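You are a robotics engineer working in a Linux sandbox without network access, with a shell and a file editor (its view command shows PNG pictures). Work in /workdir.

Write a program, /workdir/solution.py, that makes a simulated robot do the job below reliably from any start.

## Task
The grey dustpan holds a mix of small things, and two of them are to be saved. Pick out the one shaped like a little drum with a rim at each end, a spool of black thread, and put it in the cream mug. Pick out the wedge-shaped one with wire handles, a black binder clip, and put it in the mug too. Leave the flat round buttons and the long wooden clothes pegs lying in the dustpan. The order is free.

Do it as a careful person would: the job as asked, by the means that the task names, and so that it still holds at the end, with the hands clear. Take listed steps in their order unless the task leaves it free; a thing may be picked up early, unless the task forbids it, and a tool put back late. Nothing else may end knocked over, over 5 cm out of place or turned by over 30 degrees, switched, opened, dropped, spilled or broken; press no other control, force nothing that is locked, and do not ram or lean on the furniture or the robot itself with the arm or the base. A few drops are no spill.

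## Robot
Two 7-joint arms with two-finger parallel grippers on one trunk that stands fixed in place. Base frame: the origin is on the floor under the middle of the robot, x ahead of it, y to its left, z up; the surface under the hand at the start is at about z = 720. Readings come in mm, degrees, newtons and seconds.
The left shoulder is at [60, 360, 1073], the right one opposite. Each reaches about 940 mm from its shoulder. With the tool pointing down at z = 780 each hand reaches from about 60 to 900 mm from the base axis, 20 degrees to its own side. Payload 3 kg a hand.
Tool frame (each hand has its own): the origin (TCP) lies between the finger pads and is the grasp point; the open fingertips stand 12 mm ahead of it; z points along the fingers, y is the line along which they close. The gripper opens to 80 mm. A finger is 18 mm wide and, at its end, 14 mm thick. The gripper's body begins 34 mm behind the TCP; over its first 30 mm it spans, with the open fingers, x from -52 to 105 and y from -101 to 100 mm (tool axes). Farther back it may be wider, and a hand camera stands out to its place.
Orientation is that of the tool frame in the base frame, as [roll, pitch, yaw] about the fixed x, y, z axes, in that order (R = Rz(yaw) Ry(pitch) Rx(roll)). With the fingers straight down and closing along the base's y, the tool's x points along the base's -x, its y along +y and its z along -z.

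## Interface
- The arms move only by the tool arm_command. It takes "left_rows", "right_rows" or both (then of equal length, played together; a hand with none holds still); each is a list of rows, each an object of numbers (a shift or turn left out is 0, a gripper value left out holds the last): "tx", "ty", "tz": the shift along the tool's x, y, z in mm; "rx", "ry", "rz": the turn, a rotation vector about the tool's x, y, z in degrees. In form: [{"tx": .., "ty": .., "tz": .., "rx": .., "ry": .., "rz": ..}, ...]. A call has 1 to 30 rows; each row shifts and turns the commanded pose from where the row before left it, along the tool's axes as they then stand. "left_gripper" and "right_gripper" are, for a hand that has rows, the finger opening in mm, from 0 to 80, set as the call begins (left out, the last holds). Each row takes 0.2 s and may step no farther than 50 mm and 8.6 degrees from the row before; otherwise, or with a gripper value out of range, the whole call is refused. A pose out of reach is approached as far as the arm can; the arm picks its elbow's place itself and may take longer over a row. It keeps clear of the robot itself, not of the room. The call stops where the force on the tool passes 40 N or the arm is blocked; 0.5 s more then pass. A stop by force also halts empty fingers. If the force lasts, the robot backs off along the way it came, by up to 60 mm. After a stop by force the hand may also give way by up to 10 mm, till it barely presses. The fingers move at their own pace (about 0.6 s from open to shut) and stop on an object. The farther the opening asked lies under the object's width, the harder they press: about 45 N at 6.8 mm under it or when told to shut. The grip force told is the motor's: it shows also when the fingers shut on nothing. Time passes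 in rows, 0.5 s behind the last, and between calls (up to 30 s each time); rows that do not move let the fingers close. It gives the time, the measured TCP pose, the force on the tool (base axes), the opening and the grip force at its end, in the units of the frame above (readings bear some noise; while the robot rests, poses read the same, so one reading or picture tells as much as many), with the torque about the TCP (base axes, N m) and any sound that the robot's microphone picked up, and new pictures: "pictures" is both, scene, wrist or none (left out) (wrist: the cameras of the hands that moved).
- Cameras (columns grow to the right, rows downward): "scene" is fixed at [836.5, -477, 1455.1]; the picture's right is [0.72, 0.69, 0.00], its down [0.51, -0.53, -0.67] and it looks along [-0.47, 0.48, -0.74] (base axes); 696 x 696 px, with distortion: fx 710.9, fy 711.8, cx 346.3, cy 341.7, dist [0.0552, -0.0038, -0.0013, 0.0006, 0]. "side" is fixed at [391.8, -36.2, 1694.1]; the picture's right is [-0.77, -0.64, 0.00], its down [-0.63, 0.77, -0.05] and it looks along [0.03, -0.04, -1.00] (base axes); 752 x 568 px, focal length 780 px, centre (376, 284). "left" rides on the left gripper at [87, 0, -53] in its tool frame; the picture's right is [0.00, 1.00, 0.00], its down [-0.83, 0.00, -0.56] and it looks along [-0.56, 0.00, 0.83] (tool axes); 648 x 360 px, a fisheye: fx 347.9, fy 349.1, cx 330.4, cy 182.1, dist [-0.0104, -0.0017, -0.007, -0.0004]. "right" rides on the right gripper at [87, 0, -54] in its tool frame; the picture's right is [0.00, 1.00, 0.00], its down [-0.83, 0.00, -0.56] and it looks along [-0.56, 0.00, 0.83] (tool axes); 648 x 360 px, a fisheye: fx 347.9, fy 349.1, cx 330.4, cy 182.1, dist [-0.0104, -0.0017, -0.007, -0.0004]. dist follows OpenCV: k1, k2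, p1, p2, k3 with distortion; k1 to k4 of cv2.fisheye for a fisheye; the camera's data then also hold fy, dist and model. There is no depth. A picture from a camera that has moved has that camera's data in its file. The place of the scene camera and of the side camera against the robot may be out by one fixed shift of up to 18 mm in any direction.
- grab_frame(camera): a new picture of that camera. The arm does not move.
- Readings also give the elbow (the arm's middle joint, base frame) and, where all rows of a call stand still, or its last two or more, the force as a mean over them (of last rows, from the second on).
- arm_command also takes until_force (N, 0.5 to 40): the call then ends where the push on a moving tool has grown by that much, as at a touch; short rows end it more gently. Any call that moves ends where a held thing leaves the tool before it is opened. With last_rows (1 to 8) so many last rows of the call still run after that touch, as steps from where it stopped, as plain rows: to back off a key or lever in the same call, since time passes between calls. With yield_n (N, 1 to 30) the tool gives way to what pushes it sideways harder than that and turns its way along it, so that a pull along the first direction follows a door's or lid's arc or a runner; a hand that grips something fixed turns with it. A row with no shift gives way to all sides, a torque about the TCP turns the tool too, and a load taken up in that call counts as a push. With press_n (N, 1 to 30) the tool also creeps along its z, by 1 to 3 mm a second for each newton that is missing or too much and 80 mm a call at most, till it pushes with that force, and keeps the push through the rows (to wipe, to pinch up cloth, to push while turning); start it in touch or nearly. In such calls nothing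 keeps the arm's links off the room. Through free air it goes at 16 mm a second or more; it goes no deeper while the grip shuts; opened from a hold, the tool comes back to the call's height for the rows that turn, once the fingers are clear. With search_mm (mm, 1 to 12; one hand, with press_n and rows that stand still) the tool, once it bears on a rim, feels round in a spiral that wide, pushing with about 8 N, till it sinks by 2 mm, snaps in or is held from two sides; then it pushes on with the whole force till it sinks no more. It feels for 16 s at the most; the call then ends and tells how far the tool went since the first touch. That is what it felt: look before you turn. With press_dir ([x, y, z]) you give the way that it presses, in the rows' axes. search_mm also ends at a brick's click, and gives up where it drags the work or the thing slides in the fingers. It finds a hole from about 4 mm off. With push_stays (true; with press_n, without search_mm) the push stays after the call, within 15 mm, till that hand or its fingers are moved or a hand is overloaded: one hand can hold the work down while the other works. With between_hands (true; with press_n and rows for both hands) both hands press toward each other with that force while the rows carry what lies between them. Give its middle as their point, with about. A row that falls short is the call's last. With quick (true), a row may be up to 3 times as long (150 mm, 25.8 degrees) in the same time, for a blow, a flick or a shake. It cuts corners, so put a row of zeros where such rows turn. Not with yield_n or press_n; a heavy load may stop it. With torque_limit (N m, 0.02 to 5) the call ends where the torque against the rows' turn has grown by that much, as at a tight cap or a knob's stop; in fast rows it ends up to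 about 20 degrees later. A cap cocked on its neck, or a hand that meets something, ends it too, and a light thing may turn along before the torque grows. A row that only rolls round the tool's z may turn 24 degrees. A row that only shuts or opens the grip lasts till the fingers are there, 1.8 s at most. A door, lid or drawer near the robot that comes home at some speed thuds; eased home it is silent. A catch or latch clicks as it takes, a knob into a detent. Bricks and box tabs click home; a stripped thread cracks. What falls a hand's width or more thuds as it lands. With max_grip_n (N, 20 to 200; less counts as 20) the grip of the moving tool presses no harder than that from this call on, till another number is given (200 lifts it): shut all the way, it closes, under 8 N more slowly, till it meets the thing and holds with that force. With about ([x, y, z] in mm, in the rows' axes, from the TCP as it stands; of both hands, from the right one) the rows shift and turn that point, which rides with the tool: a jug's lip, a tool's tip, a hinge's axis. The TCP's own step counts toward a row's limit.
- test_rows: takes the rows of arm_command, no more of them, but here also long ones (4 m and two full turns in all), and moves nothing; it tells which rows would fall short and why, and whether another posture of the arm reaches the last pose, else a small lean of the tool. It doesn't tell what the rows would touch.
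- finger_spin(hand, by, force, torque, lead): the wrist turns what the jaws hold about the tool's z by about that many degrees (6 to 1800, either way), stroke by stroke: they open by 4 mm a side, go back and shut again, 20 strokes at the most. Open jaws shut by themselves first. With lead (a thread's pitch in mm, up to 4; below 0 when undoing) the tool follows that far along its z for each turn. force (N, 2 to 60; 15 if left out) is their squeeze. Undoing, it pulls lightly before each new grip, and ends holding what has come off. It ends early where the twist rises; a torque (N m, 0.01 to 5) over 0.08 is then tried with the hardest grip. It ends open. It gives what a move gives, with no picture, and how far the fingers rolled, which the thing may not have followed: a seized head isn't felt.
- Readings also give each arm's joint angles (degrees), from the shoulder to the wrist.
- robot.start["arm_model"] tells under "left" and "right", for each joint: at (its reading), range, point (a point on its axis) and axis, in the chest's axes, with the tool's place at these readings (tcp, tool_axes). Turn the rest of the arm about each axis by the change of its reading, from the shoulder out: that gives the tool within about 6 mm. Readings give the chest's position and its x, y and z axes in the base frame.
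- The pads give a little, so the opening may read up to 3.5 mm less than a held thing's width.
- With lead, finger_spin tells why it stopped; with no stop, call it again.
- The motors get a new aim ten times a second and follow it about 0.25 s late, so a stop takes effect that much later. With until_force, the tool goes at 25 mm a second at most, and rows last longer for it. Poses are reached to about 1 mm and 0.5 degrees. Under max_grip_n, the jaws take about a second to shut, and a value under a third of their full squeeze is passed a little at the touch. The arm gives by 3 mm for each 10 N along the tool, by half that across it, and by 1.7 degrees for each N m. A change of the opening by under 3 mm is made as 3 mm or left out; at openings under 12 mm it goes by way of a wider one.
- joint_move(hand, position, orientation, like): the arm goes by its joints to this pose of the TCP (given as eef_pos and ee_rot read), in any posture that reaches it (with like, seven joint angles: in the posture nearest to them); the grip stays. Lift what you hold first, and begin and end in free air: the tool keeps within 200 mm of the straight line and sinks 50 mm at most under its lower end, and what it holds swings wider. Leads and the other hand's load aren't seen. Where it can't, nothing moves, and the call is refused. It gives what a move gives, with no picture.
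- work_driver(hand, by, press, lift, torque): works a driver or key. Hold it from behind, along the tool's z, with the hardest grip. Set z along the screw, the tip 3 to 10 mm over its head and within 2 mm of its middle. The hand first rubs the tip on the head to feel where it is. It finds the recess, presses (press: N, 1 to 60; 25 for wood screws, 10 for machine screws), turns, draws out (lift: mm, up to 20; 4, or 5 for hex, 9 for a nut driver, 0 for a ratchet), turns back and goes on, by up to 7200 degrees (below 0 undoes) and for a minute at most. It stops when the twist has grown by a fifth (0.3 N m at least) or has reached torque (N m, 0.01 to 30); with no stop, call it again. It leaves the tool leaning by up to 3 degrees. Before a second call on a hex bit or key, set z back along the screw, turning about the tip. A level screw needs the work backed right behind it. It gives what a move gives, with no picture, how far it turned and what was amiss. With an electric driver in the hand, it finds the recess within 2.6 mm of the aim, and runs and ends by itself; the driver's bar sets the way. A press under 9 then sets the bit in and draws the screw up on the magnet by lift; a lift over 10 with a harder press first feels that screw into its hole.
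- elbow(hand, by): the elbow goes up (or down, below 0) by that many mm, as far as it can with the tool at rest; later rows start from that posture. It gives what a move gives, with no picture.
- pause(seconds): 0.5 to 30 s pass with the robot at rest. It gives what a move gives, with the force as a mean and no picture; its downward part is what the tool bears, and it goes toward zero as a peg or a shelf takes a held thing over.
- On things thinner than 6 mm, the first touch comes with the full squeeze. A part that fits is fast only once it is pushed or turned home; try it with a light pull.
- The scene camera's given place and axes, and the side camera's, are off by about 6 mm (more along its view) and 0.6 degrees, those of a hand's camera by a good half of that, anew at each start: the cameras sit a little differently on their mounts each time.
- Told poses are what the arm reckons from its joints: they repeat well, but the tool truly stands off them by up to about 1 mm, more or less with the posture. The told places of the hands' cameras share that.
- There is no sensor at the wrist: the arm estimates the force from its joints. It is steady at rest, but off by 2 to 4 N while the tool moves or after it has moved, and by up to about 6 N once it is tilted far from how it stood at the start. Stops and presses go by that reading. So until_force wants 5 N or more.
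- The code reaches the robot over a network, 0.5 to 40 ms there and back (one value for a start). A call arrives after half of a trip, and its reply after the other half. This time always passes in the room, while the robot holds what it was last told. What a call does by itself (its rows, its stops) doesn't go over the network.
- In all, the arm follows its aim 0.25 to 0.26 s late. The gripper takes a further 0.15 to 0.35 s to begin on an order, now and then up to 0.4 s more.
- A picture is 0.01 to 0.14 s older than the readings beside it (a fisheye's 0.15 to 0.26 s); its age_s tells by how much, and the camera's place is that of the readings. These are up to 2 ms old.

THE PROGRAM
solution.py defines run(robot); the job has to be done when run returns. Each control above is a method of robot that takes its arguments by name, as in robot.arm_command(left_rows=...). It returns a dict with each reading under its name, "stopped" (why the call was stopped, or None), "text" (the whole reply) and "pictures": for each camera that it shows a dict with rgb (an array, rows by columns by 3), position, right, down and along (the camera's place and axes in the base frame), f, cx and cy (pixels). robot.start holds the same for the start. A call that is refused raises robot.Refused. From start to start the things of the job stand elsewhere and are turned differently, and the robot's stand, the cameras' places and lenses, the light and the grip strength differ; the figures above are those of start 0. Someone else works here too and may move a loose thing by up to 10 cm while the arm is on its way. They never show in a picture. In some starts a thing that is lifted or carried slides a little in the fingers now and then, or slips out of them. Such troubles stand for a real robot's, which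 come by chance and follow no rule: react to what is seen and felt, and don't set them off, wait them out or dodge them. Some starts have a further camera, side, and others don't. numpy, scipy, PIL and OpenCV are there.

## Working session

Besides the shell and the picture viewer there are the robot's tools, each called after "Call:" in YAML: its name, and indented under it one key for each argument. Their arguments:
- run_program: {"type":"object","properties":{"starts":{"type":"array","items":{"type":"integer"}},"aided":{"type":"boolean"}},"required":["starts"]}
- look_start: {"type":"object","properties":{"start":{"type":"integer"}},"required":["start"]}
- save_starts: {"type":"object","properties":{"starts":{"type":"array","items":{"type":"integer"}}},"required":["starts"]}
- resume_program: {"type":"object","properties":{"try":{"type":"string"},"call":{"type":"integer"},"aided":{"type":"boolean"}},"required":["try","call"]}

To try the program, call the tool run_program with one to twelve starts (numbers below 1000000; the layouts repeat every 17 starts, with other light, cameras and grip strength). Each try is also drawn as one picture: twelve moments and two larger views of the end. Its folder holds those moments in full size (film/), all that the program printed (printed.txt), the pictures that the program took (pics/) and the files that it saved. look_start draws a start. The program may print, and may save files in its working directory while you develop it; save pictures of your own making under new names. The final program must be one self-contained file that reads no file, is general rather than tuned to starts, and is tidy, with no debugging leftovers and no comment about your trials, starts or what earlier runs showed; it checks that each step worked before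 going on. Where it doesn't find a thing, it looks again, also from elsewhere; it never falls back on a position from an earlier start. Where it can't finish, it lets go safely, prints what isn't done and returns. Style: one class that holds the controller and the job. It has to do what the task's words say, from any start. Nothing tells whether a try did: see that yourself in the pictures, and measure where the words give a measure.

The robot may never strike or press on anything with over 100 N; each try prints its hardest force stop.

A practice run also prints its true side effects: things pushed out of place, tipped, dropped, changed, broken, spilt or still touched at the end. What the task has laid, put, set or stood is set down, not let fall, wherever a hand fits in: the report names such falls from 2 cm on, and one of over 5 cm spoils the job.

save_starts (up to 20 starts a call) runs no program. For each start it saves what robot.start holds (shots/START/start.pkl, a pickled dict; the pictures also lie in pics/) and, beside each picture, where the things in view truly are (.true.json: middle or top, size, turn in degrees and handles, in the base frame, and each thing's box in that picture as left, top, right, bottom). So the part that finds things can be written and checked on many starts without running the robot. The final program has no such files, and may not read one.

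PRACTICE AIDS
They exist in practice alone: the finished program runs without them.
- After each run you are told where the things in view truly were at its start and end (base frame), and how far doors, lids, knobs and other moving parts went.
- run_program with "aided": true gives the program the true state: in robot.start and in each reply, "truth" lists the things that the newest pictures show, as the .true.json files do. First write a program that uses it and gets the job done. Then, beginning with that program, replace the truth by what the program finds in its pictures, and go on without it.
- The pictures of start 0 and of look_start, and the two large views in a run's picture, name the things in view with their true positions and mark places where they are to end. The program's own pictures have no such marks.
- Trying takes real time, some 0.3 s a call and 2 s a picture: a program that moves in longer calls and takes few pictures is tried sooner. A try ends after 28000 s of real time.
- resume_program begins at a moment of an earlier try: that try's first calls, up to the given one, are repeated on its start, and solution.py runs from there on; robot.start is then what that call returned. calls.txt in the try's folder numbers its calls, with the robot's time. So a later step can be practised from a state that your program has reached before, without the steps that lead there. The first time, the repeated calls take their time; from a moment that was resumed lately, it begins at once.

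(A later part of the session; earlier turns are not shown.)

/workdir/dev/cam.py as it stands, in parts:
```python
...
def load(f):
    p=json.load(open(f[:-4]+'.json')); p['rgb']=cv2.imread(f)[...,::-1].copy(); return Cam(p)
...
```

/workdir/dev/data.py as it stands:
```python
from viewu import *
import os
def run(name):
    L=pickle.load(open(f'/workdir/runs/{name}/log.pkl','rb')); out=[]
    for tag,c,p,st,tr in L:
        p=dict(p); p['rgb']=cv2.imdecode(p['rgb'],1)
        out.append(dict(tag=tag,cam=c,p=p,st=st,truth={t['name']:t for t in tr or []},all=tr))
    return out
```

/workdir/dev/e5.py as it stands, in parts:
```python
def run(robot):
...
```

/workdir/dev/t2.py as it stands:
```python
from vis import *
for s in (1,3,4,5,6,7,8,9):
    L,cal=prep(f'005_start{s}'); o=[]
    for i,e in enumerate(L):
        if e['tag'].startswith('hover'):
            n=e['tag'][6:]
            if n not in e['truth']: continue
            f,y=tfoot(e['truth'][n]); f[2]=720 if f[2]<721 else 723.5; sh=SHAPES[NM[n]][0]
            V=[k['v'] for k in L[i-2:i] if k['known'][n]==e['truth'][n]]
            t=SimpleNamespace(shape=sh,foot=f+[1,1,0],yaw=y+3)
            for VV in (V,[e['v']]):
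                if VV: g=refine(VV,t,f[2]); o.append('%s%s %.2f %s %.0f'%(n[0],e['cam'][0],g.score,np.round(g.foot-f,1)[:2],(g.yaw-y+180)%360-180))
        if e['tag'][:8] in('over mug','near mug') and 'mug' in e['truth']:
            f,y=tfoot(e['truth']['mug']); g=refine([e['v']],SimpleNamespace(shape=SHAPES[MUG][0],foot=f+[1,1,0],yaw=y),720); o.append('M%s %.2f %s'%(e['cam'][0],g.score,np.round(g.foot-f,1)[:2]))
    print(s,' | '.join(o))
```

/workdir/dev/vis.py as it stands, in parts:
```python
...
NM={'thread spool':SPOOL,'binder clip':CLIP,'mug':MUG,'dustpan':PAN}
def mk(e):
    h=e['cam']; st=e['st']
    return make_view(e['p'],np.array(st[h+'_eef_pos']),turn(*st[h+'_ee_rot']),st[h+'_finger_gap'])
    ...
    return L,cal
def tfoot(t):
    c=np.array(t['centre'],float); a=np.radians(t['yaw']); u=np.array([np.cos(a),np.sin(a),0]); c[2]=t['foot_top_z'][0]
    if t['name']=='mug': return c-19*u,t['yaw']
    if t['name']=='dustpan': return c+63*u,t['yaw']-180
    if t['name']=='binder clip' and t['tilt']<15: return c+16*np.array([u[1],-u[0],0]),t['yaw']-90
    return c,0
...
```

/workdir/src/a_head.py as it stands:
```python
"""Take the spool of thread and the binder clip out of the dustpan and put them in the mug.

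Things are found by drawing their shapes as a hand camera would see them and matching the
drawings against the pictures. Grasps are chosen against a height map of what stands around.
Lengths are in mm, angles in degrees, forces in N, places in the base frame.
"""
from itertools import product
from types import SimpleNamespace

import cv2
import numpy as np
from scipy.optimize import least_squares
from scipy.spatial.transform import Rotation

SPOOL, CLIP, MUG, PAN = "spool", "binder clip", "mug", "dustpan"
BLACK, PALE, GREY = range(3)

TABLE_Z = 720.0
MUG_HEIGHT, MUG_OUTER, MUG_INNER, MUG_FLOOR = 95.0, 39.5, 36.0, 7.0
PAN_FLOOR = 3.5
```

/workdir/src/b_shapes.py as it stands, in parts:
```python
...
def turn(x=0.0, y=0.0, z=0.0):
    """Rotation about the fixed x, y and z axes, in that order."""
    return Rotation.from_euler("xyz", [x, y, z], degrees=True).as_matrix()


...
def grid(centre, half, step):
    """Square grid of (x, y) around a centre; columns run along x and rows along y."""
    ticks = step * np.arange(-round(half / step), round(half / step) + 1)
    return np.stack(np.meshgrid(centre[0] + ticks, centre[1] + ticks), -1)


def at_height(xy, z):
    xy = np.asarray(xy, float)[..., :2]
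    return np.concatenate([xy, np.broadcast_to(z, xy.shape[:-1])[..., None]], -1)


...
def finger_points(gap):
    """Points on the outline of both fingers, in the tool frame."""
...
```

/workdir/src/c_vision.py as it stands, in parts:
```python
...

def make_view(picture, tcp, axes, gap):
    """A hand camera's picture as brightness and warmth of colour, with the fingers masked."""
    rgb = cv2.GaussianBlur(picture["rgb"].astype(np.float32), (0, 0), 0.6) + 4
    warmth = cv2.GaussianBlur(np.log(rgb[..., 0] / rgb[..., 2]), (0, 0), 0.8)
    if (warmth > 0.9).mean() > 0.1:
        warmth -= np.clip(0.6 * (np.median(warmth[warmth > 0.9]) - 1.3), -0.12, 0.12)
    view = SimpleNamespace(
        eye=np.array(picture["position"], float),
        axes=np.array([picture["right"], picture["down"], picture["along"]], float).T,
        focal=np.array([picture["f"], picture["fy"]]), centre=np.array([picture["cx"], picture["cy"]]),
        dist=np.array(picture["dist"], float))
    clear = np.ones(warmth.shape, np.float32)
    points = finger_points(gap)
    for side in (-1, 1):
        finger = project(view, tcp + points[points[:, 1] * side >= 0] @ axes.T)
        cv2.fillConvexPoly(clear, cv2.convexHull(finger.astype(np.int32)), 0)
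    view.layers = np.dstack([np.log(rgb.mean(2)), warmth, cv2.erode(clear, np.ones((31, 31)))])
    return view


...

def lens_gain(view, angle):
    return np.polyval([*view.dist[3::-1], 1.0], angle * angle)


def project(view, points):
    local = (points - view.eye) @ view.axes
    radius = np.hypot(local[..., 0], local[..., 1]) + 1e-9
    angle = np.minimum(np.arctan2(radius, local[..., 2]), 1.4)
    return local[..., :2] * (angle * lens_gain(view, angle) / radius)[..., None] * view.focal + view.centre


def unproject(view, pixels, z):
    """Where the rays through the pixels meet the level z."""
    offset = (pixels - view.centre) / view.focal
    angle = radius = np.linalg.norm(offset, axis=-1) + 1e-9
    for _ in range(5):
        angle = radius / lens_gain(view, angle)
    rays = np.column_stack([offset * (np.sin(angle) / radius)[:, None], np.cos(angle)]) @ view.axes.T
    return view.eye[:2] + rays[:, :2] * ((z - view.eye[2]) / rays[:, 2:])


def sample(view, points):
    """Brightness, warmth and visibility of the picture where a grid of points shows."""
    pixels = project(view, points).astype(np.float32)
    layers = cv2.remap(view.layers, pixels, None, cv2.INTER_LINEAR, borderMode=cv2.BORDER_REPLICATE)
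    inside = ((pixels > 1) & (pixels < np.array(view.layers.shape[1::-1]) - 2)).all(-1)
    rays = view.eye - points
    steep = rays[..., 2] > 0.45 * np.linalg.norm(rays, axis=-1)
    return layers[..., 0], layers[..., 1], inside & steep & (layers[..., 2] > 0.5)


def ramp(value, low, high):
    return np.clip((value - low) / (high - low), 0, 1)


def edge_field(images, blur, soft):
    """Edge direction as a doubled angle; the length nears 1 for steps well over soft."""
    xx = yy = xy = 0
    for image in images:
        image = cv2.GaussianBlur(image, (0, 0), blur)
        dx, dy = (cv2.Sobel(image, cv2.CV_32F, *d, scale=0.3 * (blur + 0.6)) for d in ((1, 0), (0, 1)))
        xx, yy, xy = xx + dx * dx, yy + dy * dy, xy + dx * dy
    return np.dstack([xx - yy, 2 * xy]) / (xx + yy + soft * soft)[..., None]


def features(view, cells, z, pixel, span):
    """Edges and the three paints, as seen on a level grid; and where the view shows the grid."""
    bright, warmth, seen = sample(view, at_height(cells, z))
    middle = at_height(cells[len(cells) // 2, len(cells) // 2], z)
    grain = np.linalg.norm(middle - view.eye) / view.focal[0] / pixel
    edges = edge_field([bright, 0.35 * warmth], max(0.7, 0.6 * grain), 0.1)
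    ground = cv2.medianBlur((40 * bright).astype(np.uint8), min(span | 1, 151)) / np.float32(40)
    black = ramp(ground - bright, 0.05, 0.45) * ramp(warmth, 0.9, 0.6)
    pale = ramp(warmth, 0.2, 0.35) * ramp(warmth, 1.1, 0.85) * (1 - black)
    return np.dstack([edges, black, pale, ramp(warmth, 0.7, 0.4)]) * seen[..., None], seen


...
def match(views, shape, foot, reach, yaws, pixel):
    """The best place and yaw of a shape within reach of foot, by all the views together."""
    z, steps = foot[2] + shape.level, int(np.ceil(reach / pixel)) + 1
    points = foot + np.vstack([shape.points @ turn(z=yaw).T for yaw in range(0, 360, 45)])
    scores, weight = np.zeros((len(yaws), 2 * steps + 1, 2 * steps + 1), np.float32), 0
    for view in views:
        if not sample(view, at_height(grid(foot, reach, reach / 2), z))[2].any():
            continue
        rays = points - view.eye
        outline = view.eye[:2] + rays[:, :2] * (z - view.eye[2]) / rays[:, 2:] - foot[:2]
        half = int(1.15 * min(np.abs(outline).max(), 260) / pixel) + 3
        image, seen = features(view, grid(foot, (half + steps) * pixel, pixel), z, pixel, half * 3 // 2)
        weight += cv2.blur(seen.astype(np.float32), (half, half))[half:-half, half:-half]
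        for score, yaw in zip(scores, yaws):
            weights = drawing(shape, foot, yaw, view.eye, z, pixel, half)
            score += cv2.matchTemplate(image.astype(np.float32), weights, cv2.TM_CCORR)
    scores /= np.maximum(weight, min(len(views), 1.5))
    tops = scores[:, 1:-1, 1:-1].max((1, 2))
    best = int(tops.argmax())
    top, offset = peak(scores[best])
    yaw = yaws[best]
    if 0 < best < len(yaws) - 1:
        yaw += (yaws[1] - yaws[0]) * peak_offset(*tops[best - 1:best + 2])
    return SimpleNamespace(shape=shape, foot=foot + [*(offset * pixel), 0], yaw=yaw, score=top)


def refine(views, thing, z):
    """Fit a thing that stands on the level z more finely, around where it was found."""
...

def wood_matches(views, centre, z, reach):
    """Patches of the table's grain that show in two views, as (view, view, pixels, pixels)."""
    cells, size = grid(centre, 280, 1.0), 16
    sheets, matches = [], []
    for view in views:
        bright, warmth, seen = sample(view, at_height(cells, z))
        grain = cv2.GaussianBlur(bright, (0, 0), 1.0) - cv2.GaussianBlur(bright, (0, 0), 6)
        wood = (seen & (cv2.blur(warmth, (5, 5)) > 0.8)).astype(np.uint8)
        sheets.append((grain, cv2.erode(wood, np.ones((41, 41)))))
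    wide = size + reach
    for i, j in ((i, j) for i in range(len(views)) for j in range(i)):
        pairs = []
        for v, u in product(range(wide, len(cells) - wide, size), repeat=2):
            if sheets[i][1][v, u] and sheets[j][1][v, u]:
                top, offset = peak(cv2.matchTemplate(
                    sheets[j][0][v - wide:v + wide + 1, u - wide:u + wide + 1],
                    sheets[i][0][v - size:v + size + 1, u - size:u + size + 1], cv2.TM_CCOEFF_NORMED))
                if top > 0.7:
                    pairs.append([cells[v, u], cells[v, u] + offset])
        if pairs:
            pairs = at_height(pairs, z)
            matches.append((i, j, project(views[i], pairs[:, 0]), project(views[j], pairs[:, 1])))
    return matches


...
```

View /workdir/dev/m.png

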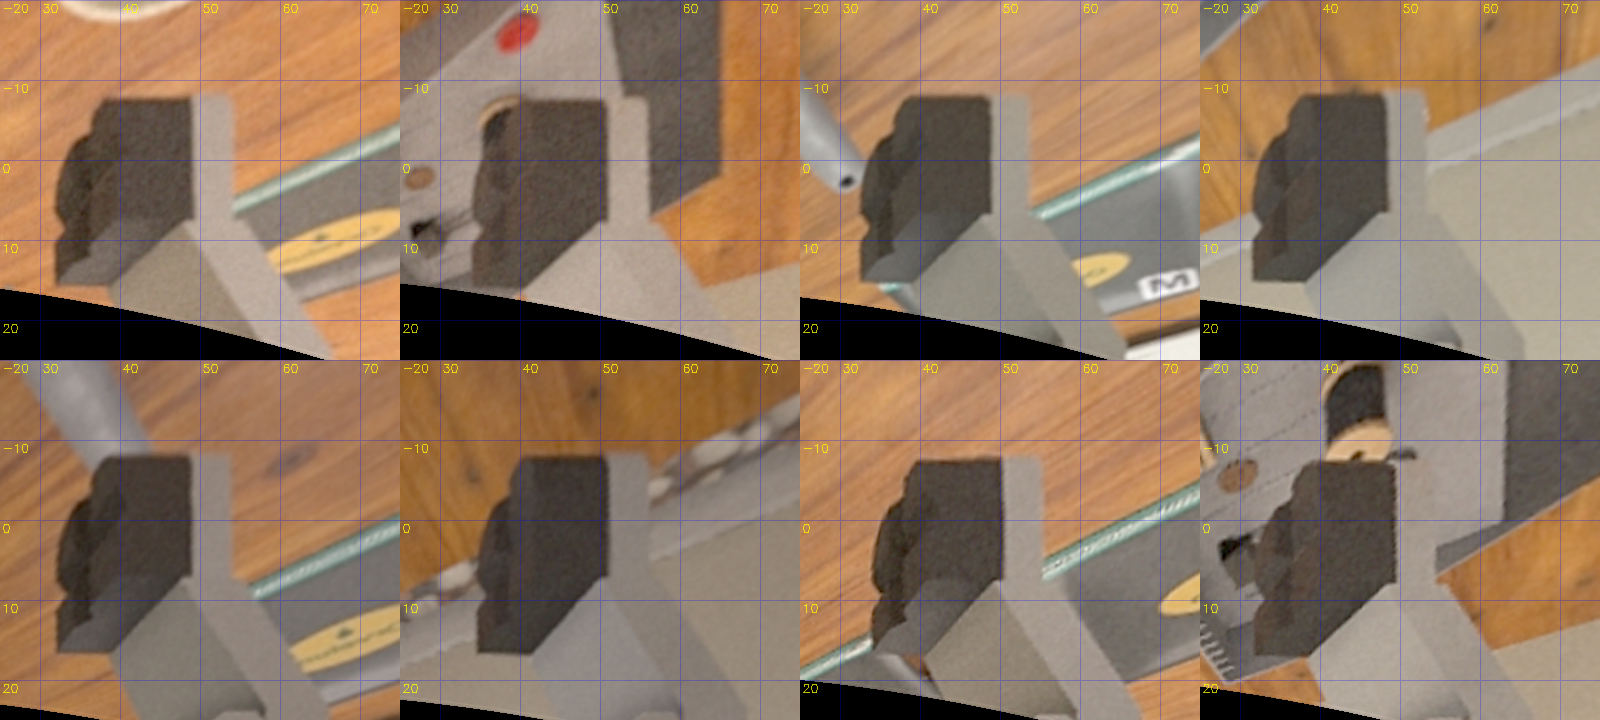

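```bash
cd /workdir/dev && cat > t3.py <<'E'
from vis import *
for s in (1,5):
  for e in run(f'005_start{s}'):
    h=e['cam']
    if h not in('left','right'): continue
    st=e['st']; R=turn(*st[h+'_ee_rot']); p=np.array(st[h+'_eef_pos']); v=mk(e)
    print(s,h,e['tag'][:14].ljust(14),R.T@(v.eye-p),Rotation.from_matrix(R.T@v.axes).as_euler('xyz',degrees=True),st[h+'_finger_gap'])
E
python3 t3.py
```

```text
1 right survey         [ 85.81  -0.02 -53.92] [-34.22   0.03  90.03] 79.9
1 right survey         [ 86.25  -0.76 -53.63] [-34.23   0.    90.1 ] 79.9
1 right survey         [ 85.85   0.58 -53.36] [-34.24   0.04  90.08] 79.9
1 left survey         [ 90.13  -0.44 -51.43] [-34.24   0.06  90.03] 79.9
1 left survey         [ 90.39   0.29 -51.67] [-34.24   0.03  90.09] 79.9
1 left survey         [ 89.7   -0.7  -51.52] [-34.16   0.03  90.03] 79.9
1 left look binder cl [ 89.42  -0.84 -51.54] [-34.15   0.02  90.03] 60.1
1 left look binder cl [ 90.39  -0.26 -51.54] [-34.19   0.04  90.07] 60.1
1 left hover binder c [ 90.3   -0.42 -51.5 ] [-34.24  -0.02  90.05] 45.9
1 left again          [ 90.1   -0.72 -51.5 ] [-34.25  -0.01  90.03] 45.9
1 left look binder cl [ 89.51  -0.73 -51.7 ] [-34.15  -0.    90.1 ] 60.1
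1 left look binder cl [ 90.38  -0.01 -51.36] [-34.22   0.03  90.09] 60.1
1 left hover binder c [ 90.09  -0.43 -51.54] [-34.19   0.04  90.07] 45.9
1 left down binder cl [ 90.11  -0.47 -51.56] [-34.23   0.    90.05] 45.9
1 left relay          [ 90.31  -0.47 -51.96] [-34.19   0.01  90.06] 46.2
1 right look binder cl [ 85.49  -0.31 -53.5 ] [-34.23   0.03  90.09] 60.1
1 right look binder cl [ 87.24  -1.02 -53.45] [-34.28   0.01  90.08] 60.1
1 right hover binder c [ 85.42  -0.17 -53.7 ] [-34.18  -0.03  90.11] 45.9
1 right down binder cl [ 85.8   -0.19 -53.6 ] [-34.19   0.03  90.05] 45.9
1 right lifted binder  [ 86.13  -0.09 -53.4 ] [-34.21  -0.02  90.08] 31.4
1 right over mug binde [ 86.18  -0.66 -53.25] [-34.26   0.04  90.02] 31.4
1 right near mug binde [ 85.77  -0.7  -53.25] [-34.28   0.05  90.05] 31.4
1 right in mouth binde [ 85.92  -0.54 -53.15] [-34.26   0.05  90.02] 31.4
1 right inside         [ 85.97  -0.6  -53.9 ] [-34.24   0.06  90.03] 36.3
1 right look thread sp [ 85.5   -0.05 -53.5 ] [-34.18  -0.01  90.1 ] 60.1
1 right look thread sp [ 86.9   -0.82 -53.44] [-34.28   0.02  90.08] 60.1
1 right hover thread s [ 86.38  -0.68 -53.2 ] [-34.27   0.07  90.07] 46.2
1 right down thread sp [ 86.15  -0.39 -53.75] [-34.18  -0.03  90.05] 46.2
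1 right lifted thread  [ 86.15  -0.39 -53.65] [-34.19  -0.02  90.05] 26.7
1 right over mug threa [ 85.9   -0.62 -53.5 ] [-34.29   0.03  90.09] 26.7
1 right near mug threa [ 86.22  -0.61 -53.3 ] [-34.27   0.03  90.08] 26.7
1 right in mouth threa [ 85.7   -0.36 -53.6 ] [-34.22  -0.02  90.1 ] 26.7
1 right inside         [ 86.13  -0.41 -53.89] [-34.2    0.05  90.05] 31.7
5 right survey         [ 87.11  -0.99 -52.99] [-34.21  -0.04  90.02] 80.0
5 right survey         [ 88.02   0.02 -53.48] [-34.08   0.01  90.04] 80.0
5 right survey         [ 86.29  -1.2  -53.42] [-34.21  -0.11  90.01] 80.0
5 left survey         [ 87.08   0.94 -53.48] [-34.23  -0.09  90.04] 80.0
5 left survey         [ 86.14   0.94 -53.77] [-34.12  -0.02  90.01] 80.0
5 left survey         [ 87.69   0.22 -53.76] [-34.3   -0.07  89.98] 80.0
5 left look binder cl [ 87.68   0.24 -53.95] [-34.24  -0.12  90.03] 60.1
5 left look binder cl [ 86.59   1.08 -53.55] [-34.21  -0.08  89.95] 60.1
5 left hover binder c [ 86.8    0.89 -53.6 ] [-34.16  -0.09  89.96] 46.0
5 left down binder cl [ 86.8    0.69 -53.7 ] [-34.14  -0.07  89.94] 46.0
5 left relay          [ 86.91   0.85 -53.65] [-34.13  -0.1   89.95] 46.4
5 right look binder cl [ 87.35  -1.08 -53.44] [-34.2   -0.09  89.96] 60.1
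5 right look binder cl [ 87.84   0.74 -53.56] [-34.08  -0.    90.01] 60.1
5 right hover binder c [ 87.49  -0.93 -53.49] [-34.19  -0.04  90.03] 46.0
5 right down binder cl [ 87.3   -1.16 -53.19] [-34.18  -0.12  89.96] 46.0
5 right again          [ 87.39  -1.08 -53.64] [-34.18  -0.04  89.97] 45.6
5 right look binder cl [ 86.92  -1.19 -53.51] [-34.19  -0.05  89.98] 59.7
5 right look binder cl [ 87.51   0.75 -53.6 ] [-34.12   0.01  90.  ] 59.7
5 right hover binder c [ 87.51  -0.68 -53.2 ] [-34.22  -0.11  90.03] 45.6
5 right down binder cl [ 87.42  -1.31 -53.4 ] [-34.18  -0.05  89.95] 45.6
5 right again          [ 87.71  -1.15 -53.45] [-34.18  -0.06  90.02] 45.6
5 right look binder cl [ 86.97  -1.   -53.36] [-34.24  -0.05  90.03] 59.7
5 right look binder cl [ 87.9    0.49 -53.4 ] [-34.09   0.04  89.96] 59.7
5 right hover binder c [ 87.4   -1.   -53.35] [-34.2   -0.1   90.03] 45.6
5 right down binder cl [ 87.1   -0.89 -53.6 ] [-34.13  -0.06  90.  ] 45.6
5 right again          [ 87.4   -0.49 -53.55] [-34.2   -0.11  90.04] 46.0
5 right look thread sp [ 87.33  -1.06 -53.32] [-34.15  -0.09  90.02] 60.1
5 right look thread sp [ 87.69   0.69 -53.44] [-34.12  -0.01  90.04] 60.1
5 right hover thread s [ 87.9   -0.31 -53.61] [-34.11  -0.01  89.94] 46.0
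5 right down thread sp [ 87.58  -0.4  -53.51] [-34.11  -0.03  90.05] 46.0
5 right lifted thread  [ 87.65  -0.33 -53.81] [-34.14  -0.05  90.04] 26.5
5 right over mug threa [ 87.49  -0.59 -53.7 ] [-34.17  -0.07  90.01] 26.5
5 right near mug threa [ 87.57  -0.66 -53.35] [-34.19  -0.06  89.98] 26.5
5 right in mouth threa [ 87.74  -0.55 -53.39] [-34.16  -0.06  89.96] 26.5
5 right inside         [ 87.32  -0.46 -52.92] [-34.14  -0.04  90.04] 31.6
```

```bash
cd /workdir && python3 - <<'E'
import re
s=open('src/c_vision.py').read()
i=s.index('def wood_matches')
s=s[:i].rstrip()+'\n'
a=s.index('def make_view'); b=s.index('def lens_gain')
s=s[:a]+'''def make_view(picture, tcp, axes, gap, mount=None):
    """A hand camera's picture as brightness, warmth and tint, with the fingers masked.

    mount is the camera's place in the tool frame; without it the picture's own data are used.
    """
    rgb = cv2.GaussianBlur(picture["rgb"].astype(np.float32), (0, 0), 0.6) + 4
    red, green, blue = cv2.split(np.log(rgb))
    warmth = cv2.GaussianBlur(red - blue, (0, 0), 0.8)
    tint = cv2.GaussianBlur(green - (red + blue) / 2, (0, 0), 0.8)
    if (warmth > 0.9).mean() > 0.1:
        warmth -= np.clip(0.6 * (np.median(warmth[warmth > 0.9]) - 1.3), -0.12, 0.12)
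    view = SimpleNamespace(
        eye=np.array(picture["position"], float) if mount is None else tcp + axes @ mount,
        axes=np.array([picture["right"], picture["down"], picture["along"]], float).T,
        focal=np.array([picture["f"], picture["fy"]]), centre=np.array([picture["cx"], picture["cy"]]),
        dist=np.array(picture["dist"], float), tcp=tcp, tool=axes, gap=gap)
    clear = np.ones(warmth.shape, np.float32)
    points = finger_points(gap)
    for side in (-1, 1):
        finger = project(view, tcp + points[points[:, 1] * side >= 0] @ axes.T)
        cv2.fillConvexPoly(clear, cv2.convexHull(finger.astype(np.int32)), 0)
    view.layers = np.dstack([np.log(rgb.mean(2)), warmth, tint, cv2.erode(clear, np.ones((31, 31)))])
    return view


'''+s[b:]
a=s.index('def unproject'); b=s.index('def ramp')
s=s[:a]+'''def sample(view, points):
    """Brightness, warmth, tint and visibility of the picture where a grid of points shows."""
    pixels = project(view, points).astype(np.float32)
    layers = cv2.remap(view.layers, pixels, None, cv2.INTER_LINEAR, borderMode=cv2.BORDER_REPLICATE)
    inside = ((pixels > 1) & (pixels < np.array(view.layers.shape[1::-1]) - 2)).all(-1)
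    rays = view.eye - points
    steep = rays[..., 2] > 0.45 * np.linalg.norm(rays, axis=-1)
    return layers[..., 0], layers[..., 1], layers[..., 2], inside & steep & (layers[..., 3] > 0.5)


def camera_mount(views):
    """The camera's place in the tool frame that puts the outline of the dark pads where it shows."""
    outline = np.array(PAD_OUTLINE)
    line = np.concatenate([np.linspace(a, b, 12)[1:-1] for a, b in zip(outline, outline[1:])])
    along = np.repeat(np.diff(outline, axis=0), 10, axis=0)
    outward = np.cross(along / np.linalg.norm(along, axis=1, keepdims=True), [-1, 0, 0])
    mount = views[0].tool.T @ (views[0].eye - views[0].tcp)
    for step, band in ((1.2, 1.2), (0.25, 0.6)):
        trials = mount + step * box(*[range(-8, 9)] * 3)
        contrast = 0
        for view, side in product(views, (-1, 1)):
            told = view.tool.T @ (view.eye - view.tcp)
            edge = [(line + k * band * outward + [0, view.gap / 2, 0]) * [1, side, 1] for k in (1, -1)]
            outer, inner = (sample(view, view.tcp + (points + told - trials[:, None]) @ view.tool.T)[0]
                            for points in edge)
            contrast += np.tanh(outer - inner).mean(1) / (2 * len(views))
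        mount = trials[contrast.argmax()]
    return mount if contrast.max() > 0.15 else None


'''+s[b:]
s=s.replace("bright, warmth, seen = sample(view, at_height(cells, z))","bright, warmth, _, seen = sample(view, at_height(cells, z))").replace("reach / 2), z))[2].any()","reach / 2), z))[3].any()")
open('src/c_vision.py','w').write(s)
h=open('src/a_head.py').read().replace("from scipy.optimize import least_squares\n","")
h+="PAD_OUTLINE = [(9, -1.5, 8.2), (9, 9.3, 8.2), (9, 9.3, -7.5), (9, 0.5, -14.5)]\n"
open('src/a_head.py','w').write(h)
v=open('dev/vis.py').read()
a=v.index('def mk'); b=v.index('def tfoot')
v=v[:a]+'''def mk(e,mount=None):
    h=e['cam']; st=e['st']
    return make_view(e['p'],np.array(st[h+'_eef_pos']),turn(*st[h+'_ee_rot']),st[h+'_finger_gap'],mount)
def prep(name):
    L=[e for e in run(name) if e['cam'] in('left','right')]
    cal={h:camera_mount([mk(e) for e in L if e['cam']==h and e['tag']=='survey'][:2]) for h in {e['cam'] for e in L}}
    known={}
    for e in L:
        e['v']=mk(e,cal[e['cam']]); known=known|e['truth']; e['known']=known
    return L,cal
'''+v[b:]
open('dev/vis.py','w').write(v)
E
cd dev && cat > t3.py <<'E'
from vis import *
for s in (1,3,4,5,6,7,8,9):
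  L=run(f'005_start{s}')
  for h in ('left','right'):
    V=[mk(e) for e in L if e['cam']==h and (e['tag']=='survey' or e['tag'].startswith('look'))][:5]
    t=time.time(); print(s,h,V[0].tool.T@(V[0].eye-V[0].tcp),[camera_mount([v]) for v in V],round(time.time()-t,1))
E
python3 t3.py | sed 's/array//g'; python3 t2.py
```

```text
1 left [ 90.13  -0.44 -51.43] [([ 83.38,   1.26, -57.18]), ([ 83.39,   1.24, -57.17]), ([ 83.45,   1.2 , -57.27]), ([ 83.17,   1.31, -57.04]), ([ 83.19,   1.44, -56.84])] 0.8
1 right [ 85.81  -0.02 -53.92] [([ 88.96,  -1.47, -57.77]), ([ 88.9 ,  -1.26, -57.73]), ([ 88.95,  -1.32, -57.66]), ([ 88.64,  -1.51, -57.35]), ([ 88.69,  -1.27, -57.3 ])] 0.8
3 left [ 86.84   1.22 -53.71] [([ 83.74,  -2.38, -55.41]), ([ 83.9 ,  -2.35, -55.56]), ([ 83.87,  -2.48, -55.83]), ([ 83.44,  -2.48, -55.15]), ([ 83.52,  -2.53, -55.  ])] 0.7
3 right [ 87.54  -1.15 -52.82] [([ 83.49,   1.5 , -51.17]), ([ 83.65,   1.56, -50.92]), ([ 83.43,   1.49, -51.22]), ([ 83.2 ,   1.42, -50.46]), ([ 83.01,   1.58, -50.39])] 0.8
4 left [ 86.41   0.68 -53.72] [([ 83.76,  -2.67, -56.12]), ([ 83.77,  -2.97, -56.26]), ([ 83.9 ,  -2.79, -56.18]), ([ 83.58,  -2.72, -55.65]), ([ 83.41,  -2.74, -55.75])] 0.9
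4 right [ 87.02  -0.05 -53.24] [([ 86.32,   0.65, -57.09]), ([ 86.39,   0.81, -57.23]), ([ 86.24,   0.75, -57.17]), ([ 86.04,   0.62, -56.6 ]), ([ 86.1 ,   0.64, -56.4 ])] 0.9
5 left [ 87.08   0.94 -53.48] [([ 87.33,  -0.51, -60.68]), ([ 87.34,  -0.51, -60.97]), ([ 87.44,  -0.48, -60.71]), ([ 87.23,  -0.46, -60.45]), ([ 87.09,  -0.62, -60.55])] 0.8
5 right [ 87.11  -0.99 -52.99] [([ 83.76,  -3.89, -54.94]), ([ 83.72,  -3.83, -55.18]), ([ 83.89,  -3.85, -54.87]), ([ 83.5 ,  -3.98, -54.39]), ([ 83.54,  -4.06, -54.76])] 0.8
6 left [ 87.32  -0.75 -53.17] [([ 89.27,   1.15, -59.67]), ([ 89.24,   1.26, -59.5 ]), ([ 89.29,   1.35, -59.68])] 0.5
6 right [ 85.61  -0.32 -53.9 ] [([ 84.66,  -2.97, -56.05]), ([ 84.69,  -2.93, -55.89]), ([ 84.68,  -3.  , -56.  ]), ([ 84.32,  -3.14, -55.5 ]), ([ 84.46,  -3.18, -55.19])] 1.0
7 left [ 85.81   0.6  -54.34] [([ 83.91,  -1.1 , -53.64]), ([ 83.92,  -1.16, -53.71]), ([ 84.2 ,  -1.24, -53.82]), ([ 83.63,  -1.19, -53.1 ]), ([ 83.61,  -1.2 , -53.  ])] 0.8
7 right [ 87.61   0.45 -52.87] [([ 88.56,   1.15, -56.97]), ([ 88.47,   1.3 , -56.84]), ([ 88.58,   1.11, -56.98]), ([ 88.23,   1.2 , -56.35]), ([ 87.92,   1.26, -56.25])] 0.8
8 left [ 86.43   0.97 -53.77] [([ 85.48,   0.27, -53.52]), ([ 85.47,   0.4 , -53.52]), ([ 85.63,   0.38, -53.38])] 0.4
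8 right [ 87.3   -0.01 -53.04] [([ 92.35,  -0.26, -60.24]), ([ 92.4 ,  -0.1 , -60.38]), ([ 92.51,  -0.12, -60.44]), ([ 91.9 ,  -0.25, -60.05]), ([ 91.73,   0.  , -59.8 ])] 1.0
9 left [ 87.32   0.42 -53.16] [([ 88.27,   2.12, -60.36]), ([ 88.3 ,   1.87, -60.74]), ([ 88.55,   1.83, -60.41]), ([ 87.97,   1.8 , -59.55]), ([ 87.71,   1.96, -60.15])] 0.9
9 right [ 86.53  -0.96 -53.78] [([ 83.18,   3.14, -53.08]), ([ 83.02,   2.94, -53.4 ]), ([ 83.34,   3.05, -53.03]), ([ 82.76,   3.03, -52.7 ]), ([ 82.45,   2.85, -52.56])] 0.9
1 bl 0.50 [-1.9  0.2] 0 | bl 0.42 [-1.8  0.3] -0 | bl 0.55 [-2.  -0.1] -1 | br 0.59 [ 0.  -0.2] -0 | br 0.68 [-0.1 -0.2] 1 | Mr 0.70 [-0.5 -0.1] | Mr 0.46 [-0.9  0. ] | tr 0.78 [0.7 0.4] 0 | tr 0.75 [1.8 1. ] 0 | Mr 0.57 [1.1 0. ] | Mr 0.51 [1.  0.2]
3 bl 0.56 [-0.8  0.7] 0 | bl 0.49 [-0.9  0.4] -0 | br 0.57 [-1.9 -0.6] 0 | br 0.73 [-1.7 -0.2] -0 | Mr 0.67 [-1.6 -0. ] | Mr 0.50 [-1.6  0.2] | tr 0.72 [-0.8  0.2] 0 | tr 0.70 [-0.4  0.5] 0 | Mr 0.59 [-1.2  0.1] | Mr 0.53 [-1.4  0. ]
4 bl 0.37 [-1.1  0.3] 0 | bl 0.35 [-2.3 -0.9] -1 | bl 0.52 [-1.1 -0.1] 0 | bl 0.37 [-2.1  0.4] 1 | bl 0.51 [-1.4  0.1] 0 | tr 0.76 [-0.2  0. ] 0 | tr 0.74 [-0.1  0.5] 0 | Mr 0.60 [0.2 1. ] | Mr 0.52 [0.5 0.8]
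5 bl 0.55 [-1.4 -0.7] -1 | bl 0.45 [-2.7  0.1] -0 | br 0.37 [ 0.3 -0.5] -1 | br 0.75 [ 1.1 -0.3] -0 | br 0.55 [-0.1 -0.4] -0 | br 0.77 [ 1.2 -0.5] -0 | br 0.56 [-0.2 -0.4] -0 | br 0.76 [ 0.9 -0.3] -0 | tr 0.76 [1.1 0.5] 0 | tr 0.76 [1.7 1.1] 0 | Mr 0.59 [1.3 0.9] | Mr 0.50 [1.2 0.8]
6 br 0.67 [-0.4  0.7] -1 | br 0.45 [-0.4  1. ] 0 | Mr 0.69 [1.7 0.5] | Mr 0.48 [1.7 0.9] | tr 0.76 [0.2 1.2] 0 | tr 0.76 [1.  1.6] 0 | Mr 0.55 [2.2 0.6] | Mr 0.48 [1.6 0.6]
7 bl 0.56 [-0.  -0.3] 0 | bl 0.44 [-0.3  0.4] 1 | tr 0.75 [ 0.7 -0.1] 0 | tr 0.76 [1.4 0.9] 0 | Mr 0.57 [ 2.2 -0.8] | Mr 0.48 [ 1.2 -0.9]
8 br 0.66 [-0.3  0. ] 0 | br 0.42 [-0.5  0.5] 1 | Mr 0.69 [ 2.3 -0.2] | Mr 0.47 [2.2 0. ] | tr 0.74 [0.7 0.3] 0 | tr 0.74 [1.4 1. ] 0 | Mr 0.56 [ 2.7 -0.2] | Mr 0.47 [ 2.3 -0.1]
9 bl 0.51 [-1.8 -0.1] -0 | bl 0.44 [-2.2 -0. ] 0 | br 0.62 [-0.8 -0.6] -0 | br 0.75 [ 0.1 -0.3] -0 | Mr 0.70 [1.6 0.8] | Mr 0.47 [1. 1.] | tr 0.76 [0.5 0.1] 0 | tr 0.75 [1.2 0.7] 0 | Mr 0.56 [1.8 0.7] | Mr 0.48 [1.2 0.7]
```

```bash
cd /workdir/dev && cat > t4.py <<'E'
from vis import *
import vis
D={s:[e for e in run(f'005_start{s}') if e['cam'] in('left','right')] for s in (1,3,4,5,6,7,8,9)}
for dy,dz in ((0,0),(0,2.9),(0.6,2.9),(-0.6,2.9),(-1.2,2.9)):
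    vis.PAD_OUTLINE[:]=[(9,y+dy,z+dz) for y,z in [(-1.5, 8.2), ( 9.3, 8.2), ( 9.3, -7.5), ( 0.5, -14.5)]]
    M=[];G=[];E={'h':[],'l':[],'m':[],'c':[],'s':[]}
    for s,L in D.items():
        cal={}
        for h in('left','right'):
            cal[h]=camera_mount([mk(e) for e in L if e['cam']==h and e['tag']=='survey'][:2]); M.append(cal[h])
            V=[mk(e) for e in L if e['cam']==h and e['tag'].startswith('hover')][:1]
            if V: G.append(camera_mount(V)-cal[h])
        for e in L:
            for tag,n,k in (('hover thread','thread spool','h'),('look thread','thread spool','l'),('over mug','mug','m'),('hover binder','binder clip','c'),('survey','thread spool','s')):
                if e['tag'].startswith(tag) and n in e['truth'] and e['truth'][n]['tilt']<10:
                    f,y=tfoot(e['truth'][n]); f[2]=720 if f[2]<721 else 723.5; v=mk(e,cal[e['cam']])
                    g=refine([v],SimpleNamespace(shape=SHAPES[NM[n]][0],foot=f+[1,1,0],yaw=y),f[2])
                    if g.score>.4: E[k].append((v.tool.T@(g.foot-f))[:2])
    print(dy,dz,'mount',np.mean(M,0),np.std(M,0),'gapdiff',np.mean(G,0),{k:(np.mean(v,0),np.std(v,0)) for k,v in E.items()})
E
python3 t4.py | sed 's/array//g'; python3 - <<'E'
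import pickle,numpy as np
s=pickle.load(open('/workdir/shots/0/start.pkl','rb'))
for k,v in s['arm_model']['left'].items(): print(k,v)
print([k for k in s])
E
```

```text
0 0 mount [ 86.04  -0.24 -56.54] [2.69 1.94 2.81] gapdiff [-0.47 -0.01  0.69] {'h': (([-1.37,  0.06]), ([0.72, 0.38])), 'l': (([-0.61, -0.1 ]), ([0.69, 0.45])), 'm': (([-1.1,  0. ]), ([1.3, 0.6])), 'c': (([ 0.58, -0.  ]), ([1.05, 0.32])), 's': (([-0.34, -0.43]), ([1.18, 1.52]))}
0 2.9 mount [ 86.05  -0.24 -53.63] [2.7  1.94 2.81] gapdiff [-0.45 -0.02  0.67] {'h': (([0.74, 0.04]), ([0.65, 0.37])), 'l': (([ 0.82, -0.09]), ([0.66, 0.44])), 'm': (([0.73, 0.09]), ([1.21, 0.74])), 'c': (([3.25, 0.36]), ([1.18, 0.69])), 's': (([ 1.12, -0.59]), ([1.12, 1.25]))}
0.6 2.9 mount [ 86.93  -0.24 -54.37] [2.72 1.97 2.84] gapdiff [ 0.15 -0.    0.15] {'h': (([1.15, 0.08]), ([0.73, 0.38])), 'l': (([ 1.36, -0.06]), ([0.73, 0.4 ])), 'm': (([1.17, 0.06]), ([1.32, 0.63])), 'c': (([3.48, 0.17]), ([1.19, 0.65])), 's': (([ 1.48, -0.52]), ([1.07, 1.3 ]))}
-0.6 2.9 mount [ 85.18  -0.25 -52.97] [2.65 1.93 2.74] gapdiff [-0.96 -0.03  1.15] {'h': (([0.38, 0.03]), ([0.7 , 0.37])), 'l': (([ 0.28, -0.09]), ([0.68, 0.44])), 'm': (([0.21, 0.12]), ([1.22, 0.77])), 'c': (([2.86, 0.45]), ([1.25, 0.76])), 's': (([ 0.74, -0.66]), ([1.1 , 1.26]))}
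-1.2 2.9 mount [ 84.29  -0.25 -52.2 ] [2.61 1.93 2.71] gapdiff [-1.53 -0.02  1.58] {'h': (([-0.05,  0.05]), ([0.71, 0.38])), 'l': (([-0.28, -0.09]), ([0.7 , 0.44])), 'm': (([-0.3 ,  0.21]), ([1.21, 0.93])), 'c': (([2.36, 0.45]), ([1.17, 0.81])), 's': (([ 0.36, -0.76]), ([1.22, 1.35]))}
at [13.06, 3.15, 7.02, 114.02, -0.43, 62.81, 20.31]
range [[-164.0, 164.0], [-99.0, 99.0], [-164.0, 164.0], [6.0, 174.0], [-164.0, 164.0], [-33.0, 179.0], [-209.0, 119.0]]
point [[60.0, 360.0, 0.0], [60.0, 360.0, 0.0], [76.9, 356.1, 315.5], [154.3, 327.8, 311.0], [510.4, 197.0, 209.2], [510.4, 197.0, 209.2], [593.0, 166.5, 102.3]]
axis [[0.0, 0.0, -1.0], [0.2259, 0.9741, 0.0], [-0.0535, 0.0124, -0.9985], [0.3431, 0.9393, -0.0067], [-0.8348, 0.3082, 0.4563], [0.3463, 0.9381, 0.0], [-0.0007, 0.0003, 1.0]]
slides [False, False, False, False, False, False, False]
tcp [593.1, 166.5, 2.3]
tool_axes [[-1.0, -0.0008, -0.0007], [-0.0008, 1.0, -0.0003], [0.0007, -0.0003, -1.0]]
['stopped', 'text', 'time', 'left_eef_pos', 'left_ee_rot', 'left_contact_force', 'left_moment', 'left_finger_gap', 'left_grip_force', 'left_joint angles', 'left_elbow', 'right_eef_pos', 'right_ee_rot', 'right_contact_force', 'right_moment', 'right_finger_gap', 'right_grip_force', 'right_joint angles', 'right_elbow', 'chest position', 'chest axes', 'pictures', 'arm_model']
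```

```bash
cd /workdir && sed -i 's/^PAD_OUTLINE = .*/PAD_OUTLINE = [(9, -0.8, 9.6), (9, 10, 9.6), (9, 10, -6.1), (9, 1.2, -13.1)]/' src/a_head.py && cat dev/e5.py && cd dev && cat > t5.py <<'E'
from vis import *
ims=[]
for s in (1,3,4,6,8,9):
    L,cal=prep(f'005_start{s}')
    e=[e for e in L if e['tag'].startswith('look binder')][0]
    f,_=tfoot(e['known']['dustpan'])
    ims.append(e['p']['rgb'][...,::-1])
    if s==1: print(e['all'])
cv2.imwrite('m.png',np.vstack([np.hstack(ims[i:i+2]) for i in (0,2,4)]))
L,cal=prep('005_start7'); print(L[-1]['known']['binder clip'])
E
python3 t5.py
```

```text
def run(robot):
    b=B(robot); h='left'
    b.go('right',[450,-450,1050],down())
    b.go(h,[600,190,860],down(),grip=46); b.go(h,[615,190,786],down()); b.snap(h,'a')
    def rep(t):
        b.snap(h,t); print(t,b.pose(h)[0],b.last[h+'_contact_force'],[(b.known[n]['centre'],b.known[n]['yaw'],b.known[n]['tilt']) for n in('binder clip','dustpan')])
    rep('start')
    c=np.array(b.known['binder clip']['centre'])
    p=np.array([min(c[0]+16,627),min(c[1],240)])
    b.go(h,[*p,790],down(),grip=0)
    b.go(h,[*p,760],down(),step=10)
    b.go(h,[*p,740],down(),step=2,until_force=5); rep('touch')
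    q=b.pose(h)[0]
    b.go(h,q+[-20,-35,0],down(),step=4,press_n=3); rep('dragged')
    q=b.pose(h)[0]
    b.go(h,q+[0,0,40],down()); rep('up')
    # handle grasp
    t=b.known['binder clip']; c=np.array(t['centre']); a=t['yaw']-90; u=np.array([np.cos(np.radians(a)),np.sin(np.radians(a))])
    p=c[:2]-10*u
    b.go(h,[*p,780],down(a),grip=22); b.go(h,[*p,737],down(a),step=5,until_force=6); b.grip(h,0,8,max_grip_n=40); print(b.last[h+'_finger_gap']); rep('handle')
    b.go(h,[*p,790],down(a),step=15); rep('lifted'); b.go(h,[p[0],p[1]+60,790],down(a+40)); b.go(h,[*p,790],down(a)); rep('swung')
    b.go(h,[*p,738],down(a),step=10); b.grip(h,24); b.go(h,[*p,790],down(a)); rep('put')
    # along grasp
    t=b.known['binder clip']; c=np.array(t['centre']); a=t['yaw']-90; u=np.array([np.cos(np.radians(a)),np.sin(np.radians(a))])
    b.go(h,[*(c[:2]+16*u),790],down(a),grip=40); b.go(h,[*(c[:2]+16*u),738],down(a),step=10); b.grip(h,0,8); b.go(h,[*(c[:2]+16*u),790],down(a))
    b.go(h,[520,-50+400,800],down(0)); b.go(h,[520,350,735],down(0),step=10); b.grip(h,44); b.go(h,[520,350,790],down(0)); rep('table')
    t=b.known['binder clip']; c=np.array(t['centre']); a=t['yaw']-90; u=np.array([np.cos(np.radians(a)),np.sin(np.radians(a))])
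    p=c[:2]+15*u
    b.go(h,[*p,790],down(a-90),grip=30); b.go(h,[*p,735],down(a-90),step=2,until_force=5); rep('along down'); b.go(h,b.pose(h)[0]+[0,0,1.5],down(a-90)); b.grip(h,0,8); print(b.last[h+'_finger_gap']); b.go(h,[*p,790],down(a-90),step=15); rep('along lifted')
    b.save()
[{'name': 'thread spool', 'centre': [590.0, 60.0, 745.0], 'size': [28.0, 28.0, 43.0], 'yaw': 90.0, 'tilt': 0, 'foot_top_z': [724.0, 767.0]}, {'name': 'mug', 'centre': [614.0, -165.0, 767.0], 'size': [116.0, 78.0, 95.0], 'yaw': -150.0, 'tilt': 0, 'foot_top_z': [720.0, 815.0], 'handles': [[567.0, -191.0, 775.0]]}, {'name': 'binder clip', 'centre': [650.0, 140.0, 732.0], 'size': [32.0, 53.0, 17.0], 'yaw': 90.0, 'tilt': 0, 'foot_top_z': [723.0, 741.0]}, {'name': 'dustpan', 'centre': [658.0, 100.0, 752.0], 'size': [343.0, 245.0, 64.0], 'yaw': -180.0, 'tilt': 0, 'foot_top_z': [720.0, 784.0], 'handles': [[776.0, 100.0, 769.0]]}, {'name': 'button', 'centre': [650.0, 80.0, 725.0], 'size': [22.0, 21.0, 4.0], 'yaw': 90.0, 'tilt': 0, 'foot_top_z': [723.0, 727.0]}, {'name': 'button', 'centre': [580.0, 130.0, 726.0], 'size': [22.0, 21.0, 4.0], 'yaw': 90.0, 'tilt': 0, 'foot_top_z': [724.0, 728.0]}, {'name': 'clothes peg', 'centre': [580.0, 181.0, 729.0], 'size': [72.0, 12.0, 10.0], 'yaw': 90.0, 'tilt': 0, 'foot_top_z': [724.0, 734.0]}, {'name': 'clothes peg', 'centre': [660.0, 20.0, 728.0], 'size': [72.0, 12.0, 10.0], 'yaw': 90.0, 'tilt': 0, 'foot_top_z': [723.0, 733.0]}, {'name': 'button', 'centre': [570.0, 10.0, 726.0], 'size': [22.0, 21.0, 4.0], 'yaw': 90.0, 'tilt': 0, 'foot_top_z': [724.0, 728.0]}, {'name': 'marker pen', 'centre': [400.0, -290.0, 729.0], 'size': [135.0, 20.0, 18.0], 'yaw': 102.0, 'tilt': 0, 'foot_top_z': [720.0, 738.0]}, {'name': 'tape dispenser', 'centre': [390.0, -100.0, 756.0], 'size':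 [150.0, 58.0, 72.0], 'yaw': 82.0, 'tilt': 0, 'foot_top_z': [720.0, 792.0]}, {'name': 'M pouch zip', 'centre': [1017.0, 70.0, 721.0], 'size': [215.0, 10.0, 2.0], 'yaw': 90.0, 'tilt': 1, 'foot_top_z': [720.0, 722.0]}]
{'name': 'binder clip', 'centre': [533.0, -50.0, 745.0], 'size': [32.0, 53.0, 17.0], 'yaw': 74.0, 'tilt': 97, 'foot_top_z': [718.0, 772.0]}
```

View /workdir/dev/m.png

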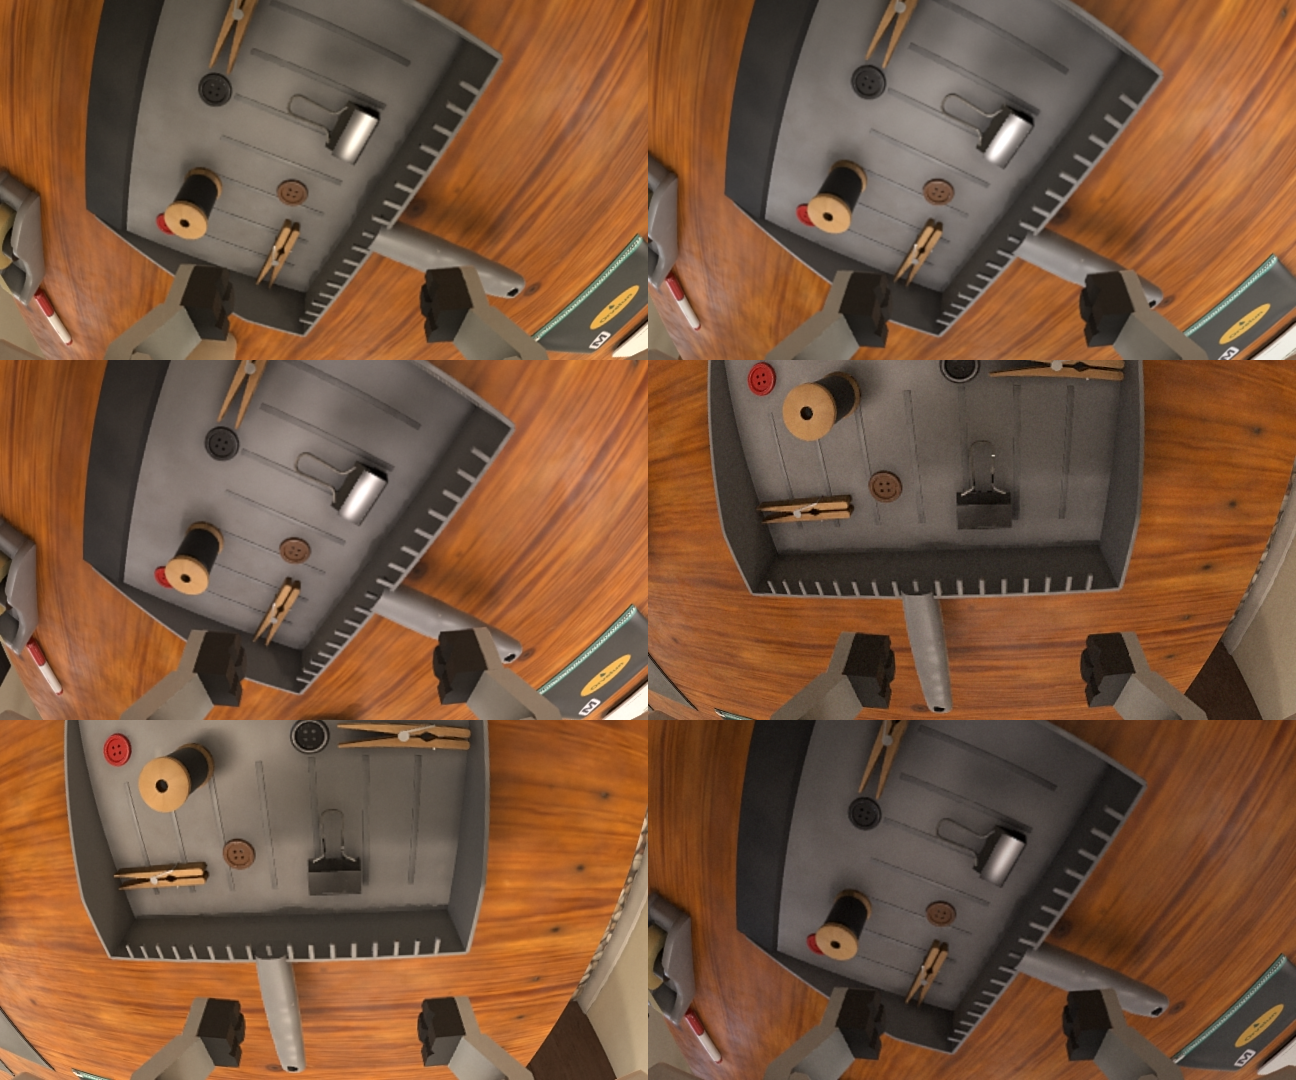

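```bash
cd /workdir/dev && cat > t5.py <<'E'
from vis import *
ims=[]
for s in (1,3,4,5,6,7,8,9):
    L,cal=prep(f'005_start{s}')
    for e in L:
      if e['tag']=='inside':
        f,y=tfoot(e['known']['mug']); v=e['v']
        px=project(v,at_height(grid(f,60,0.5),740)).astype(np.float32)
        im=cv2.remap(e['p']['rgb'][...,::-1].copy(),px,None,cv2.INTER_LINEAR)
        out=[]
        for n in (SPOOL,CLIP):
            b=max((match([v],sh,at_height(f,z),26,sh.yaws,1.0) for sh in SHAPES[n] for z in (727,737)),key=lambda t:t.score); out.append('%s%d %.2f'%(n[0],SHAPES[n].index(b.shape),b.score))
        cv2.putText(im,f'{s} '+' '.join(out),(2,14),0,.5,(255,0,0),1); ims.append(im)
while len(ims)%5: ims.append(ims[0]*0)
cv2.imwrite('m.png',np.vstack([np.hstack(ims[i:i+5]) for i in range(0,len(ims),5)]))
E
sed -i 's/SHAPES\[n\].index(b.shape)/[id(x) for x in SHAPES[n]].index(id(b.shape))/' t5.py; python3 t5.py
```

```text
(no output)
```

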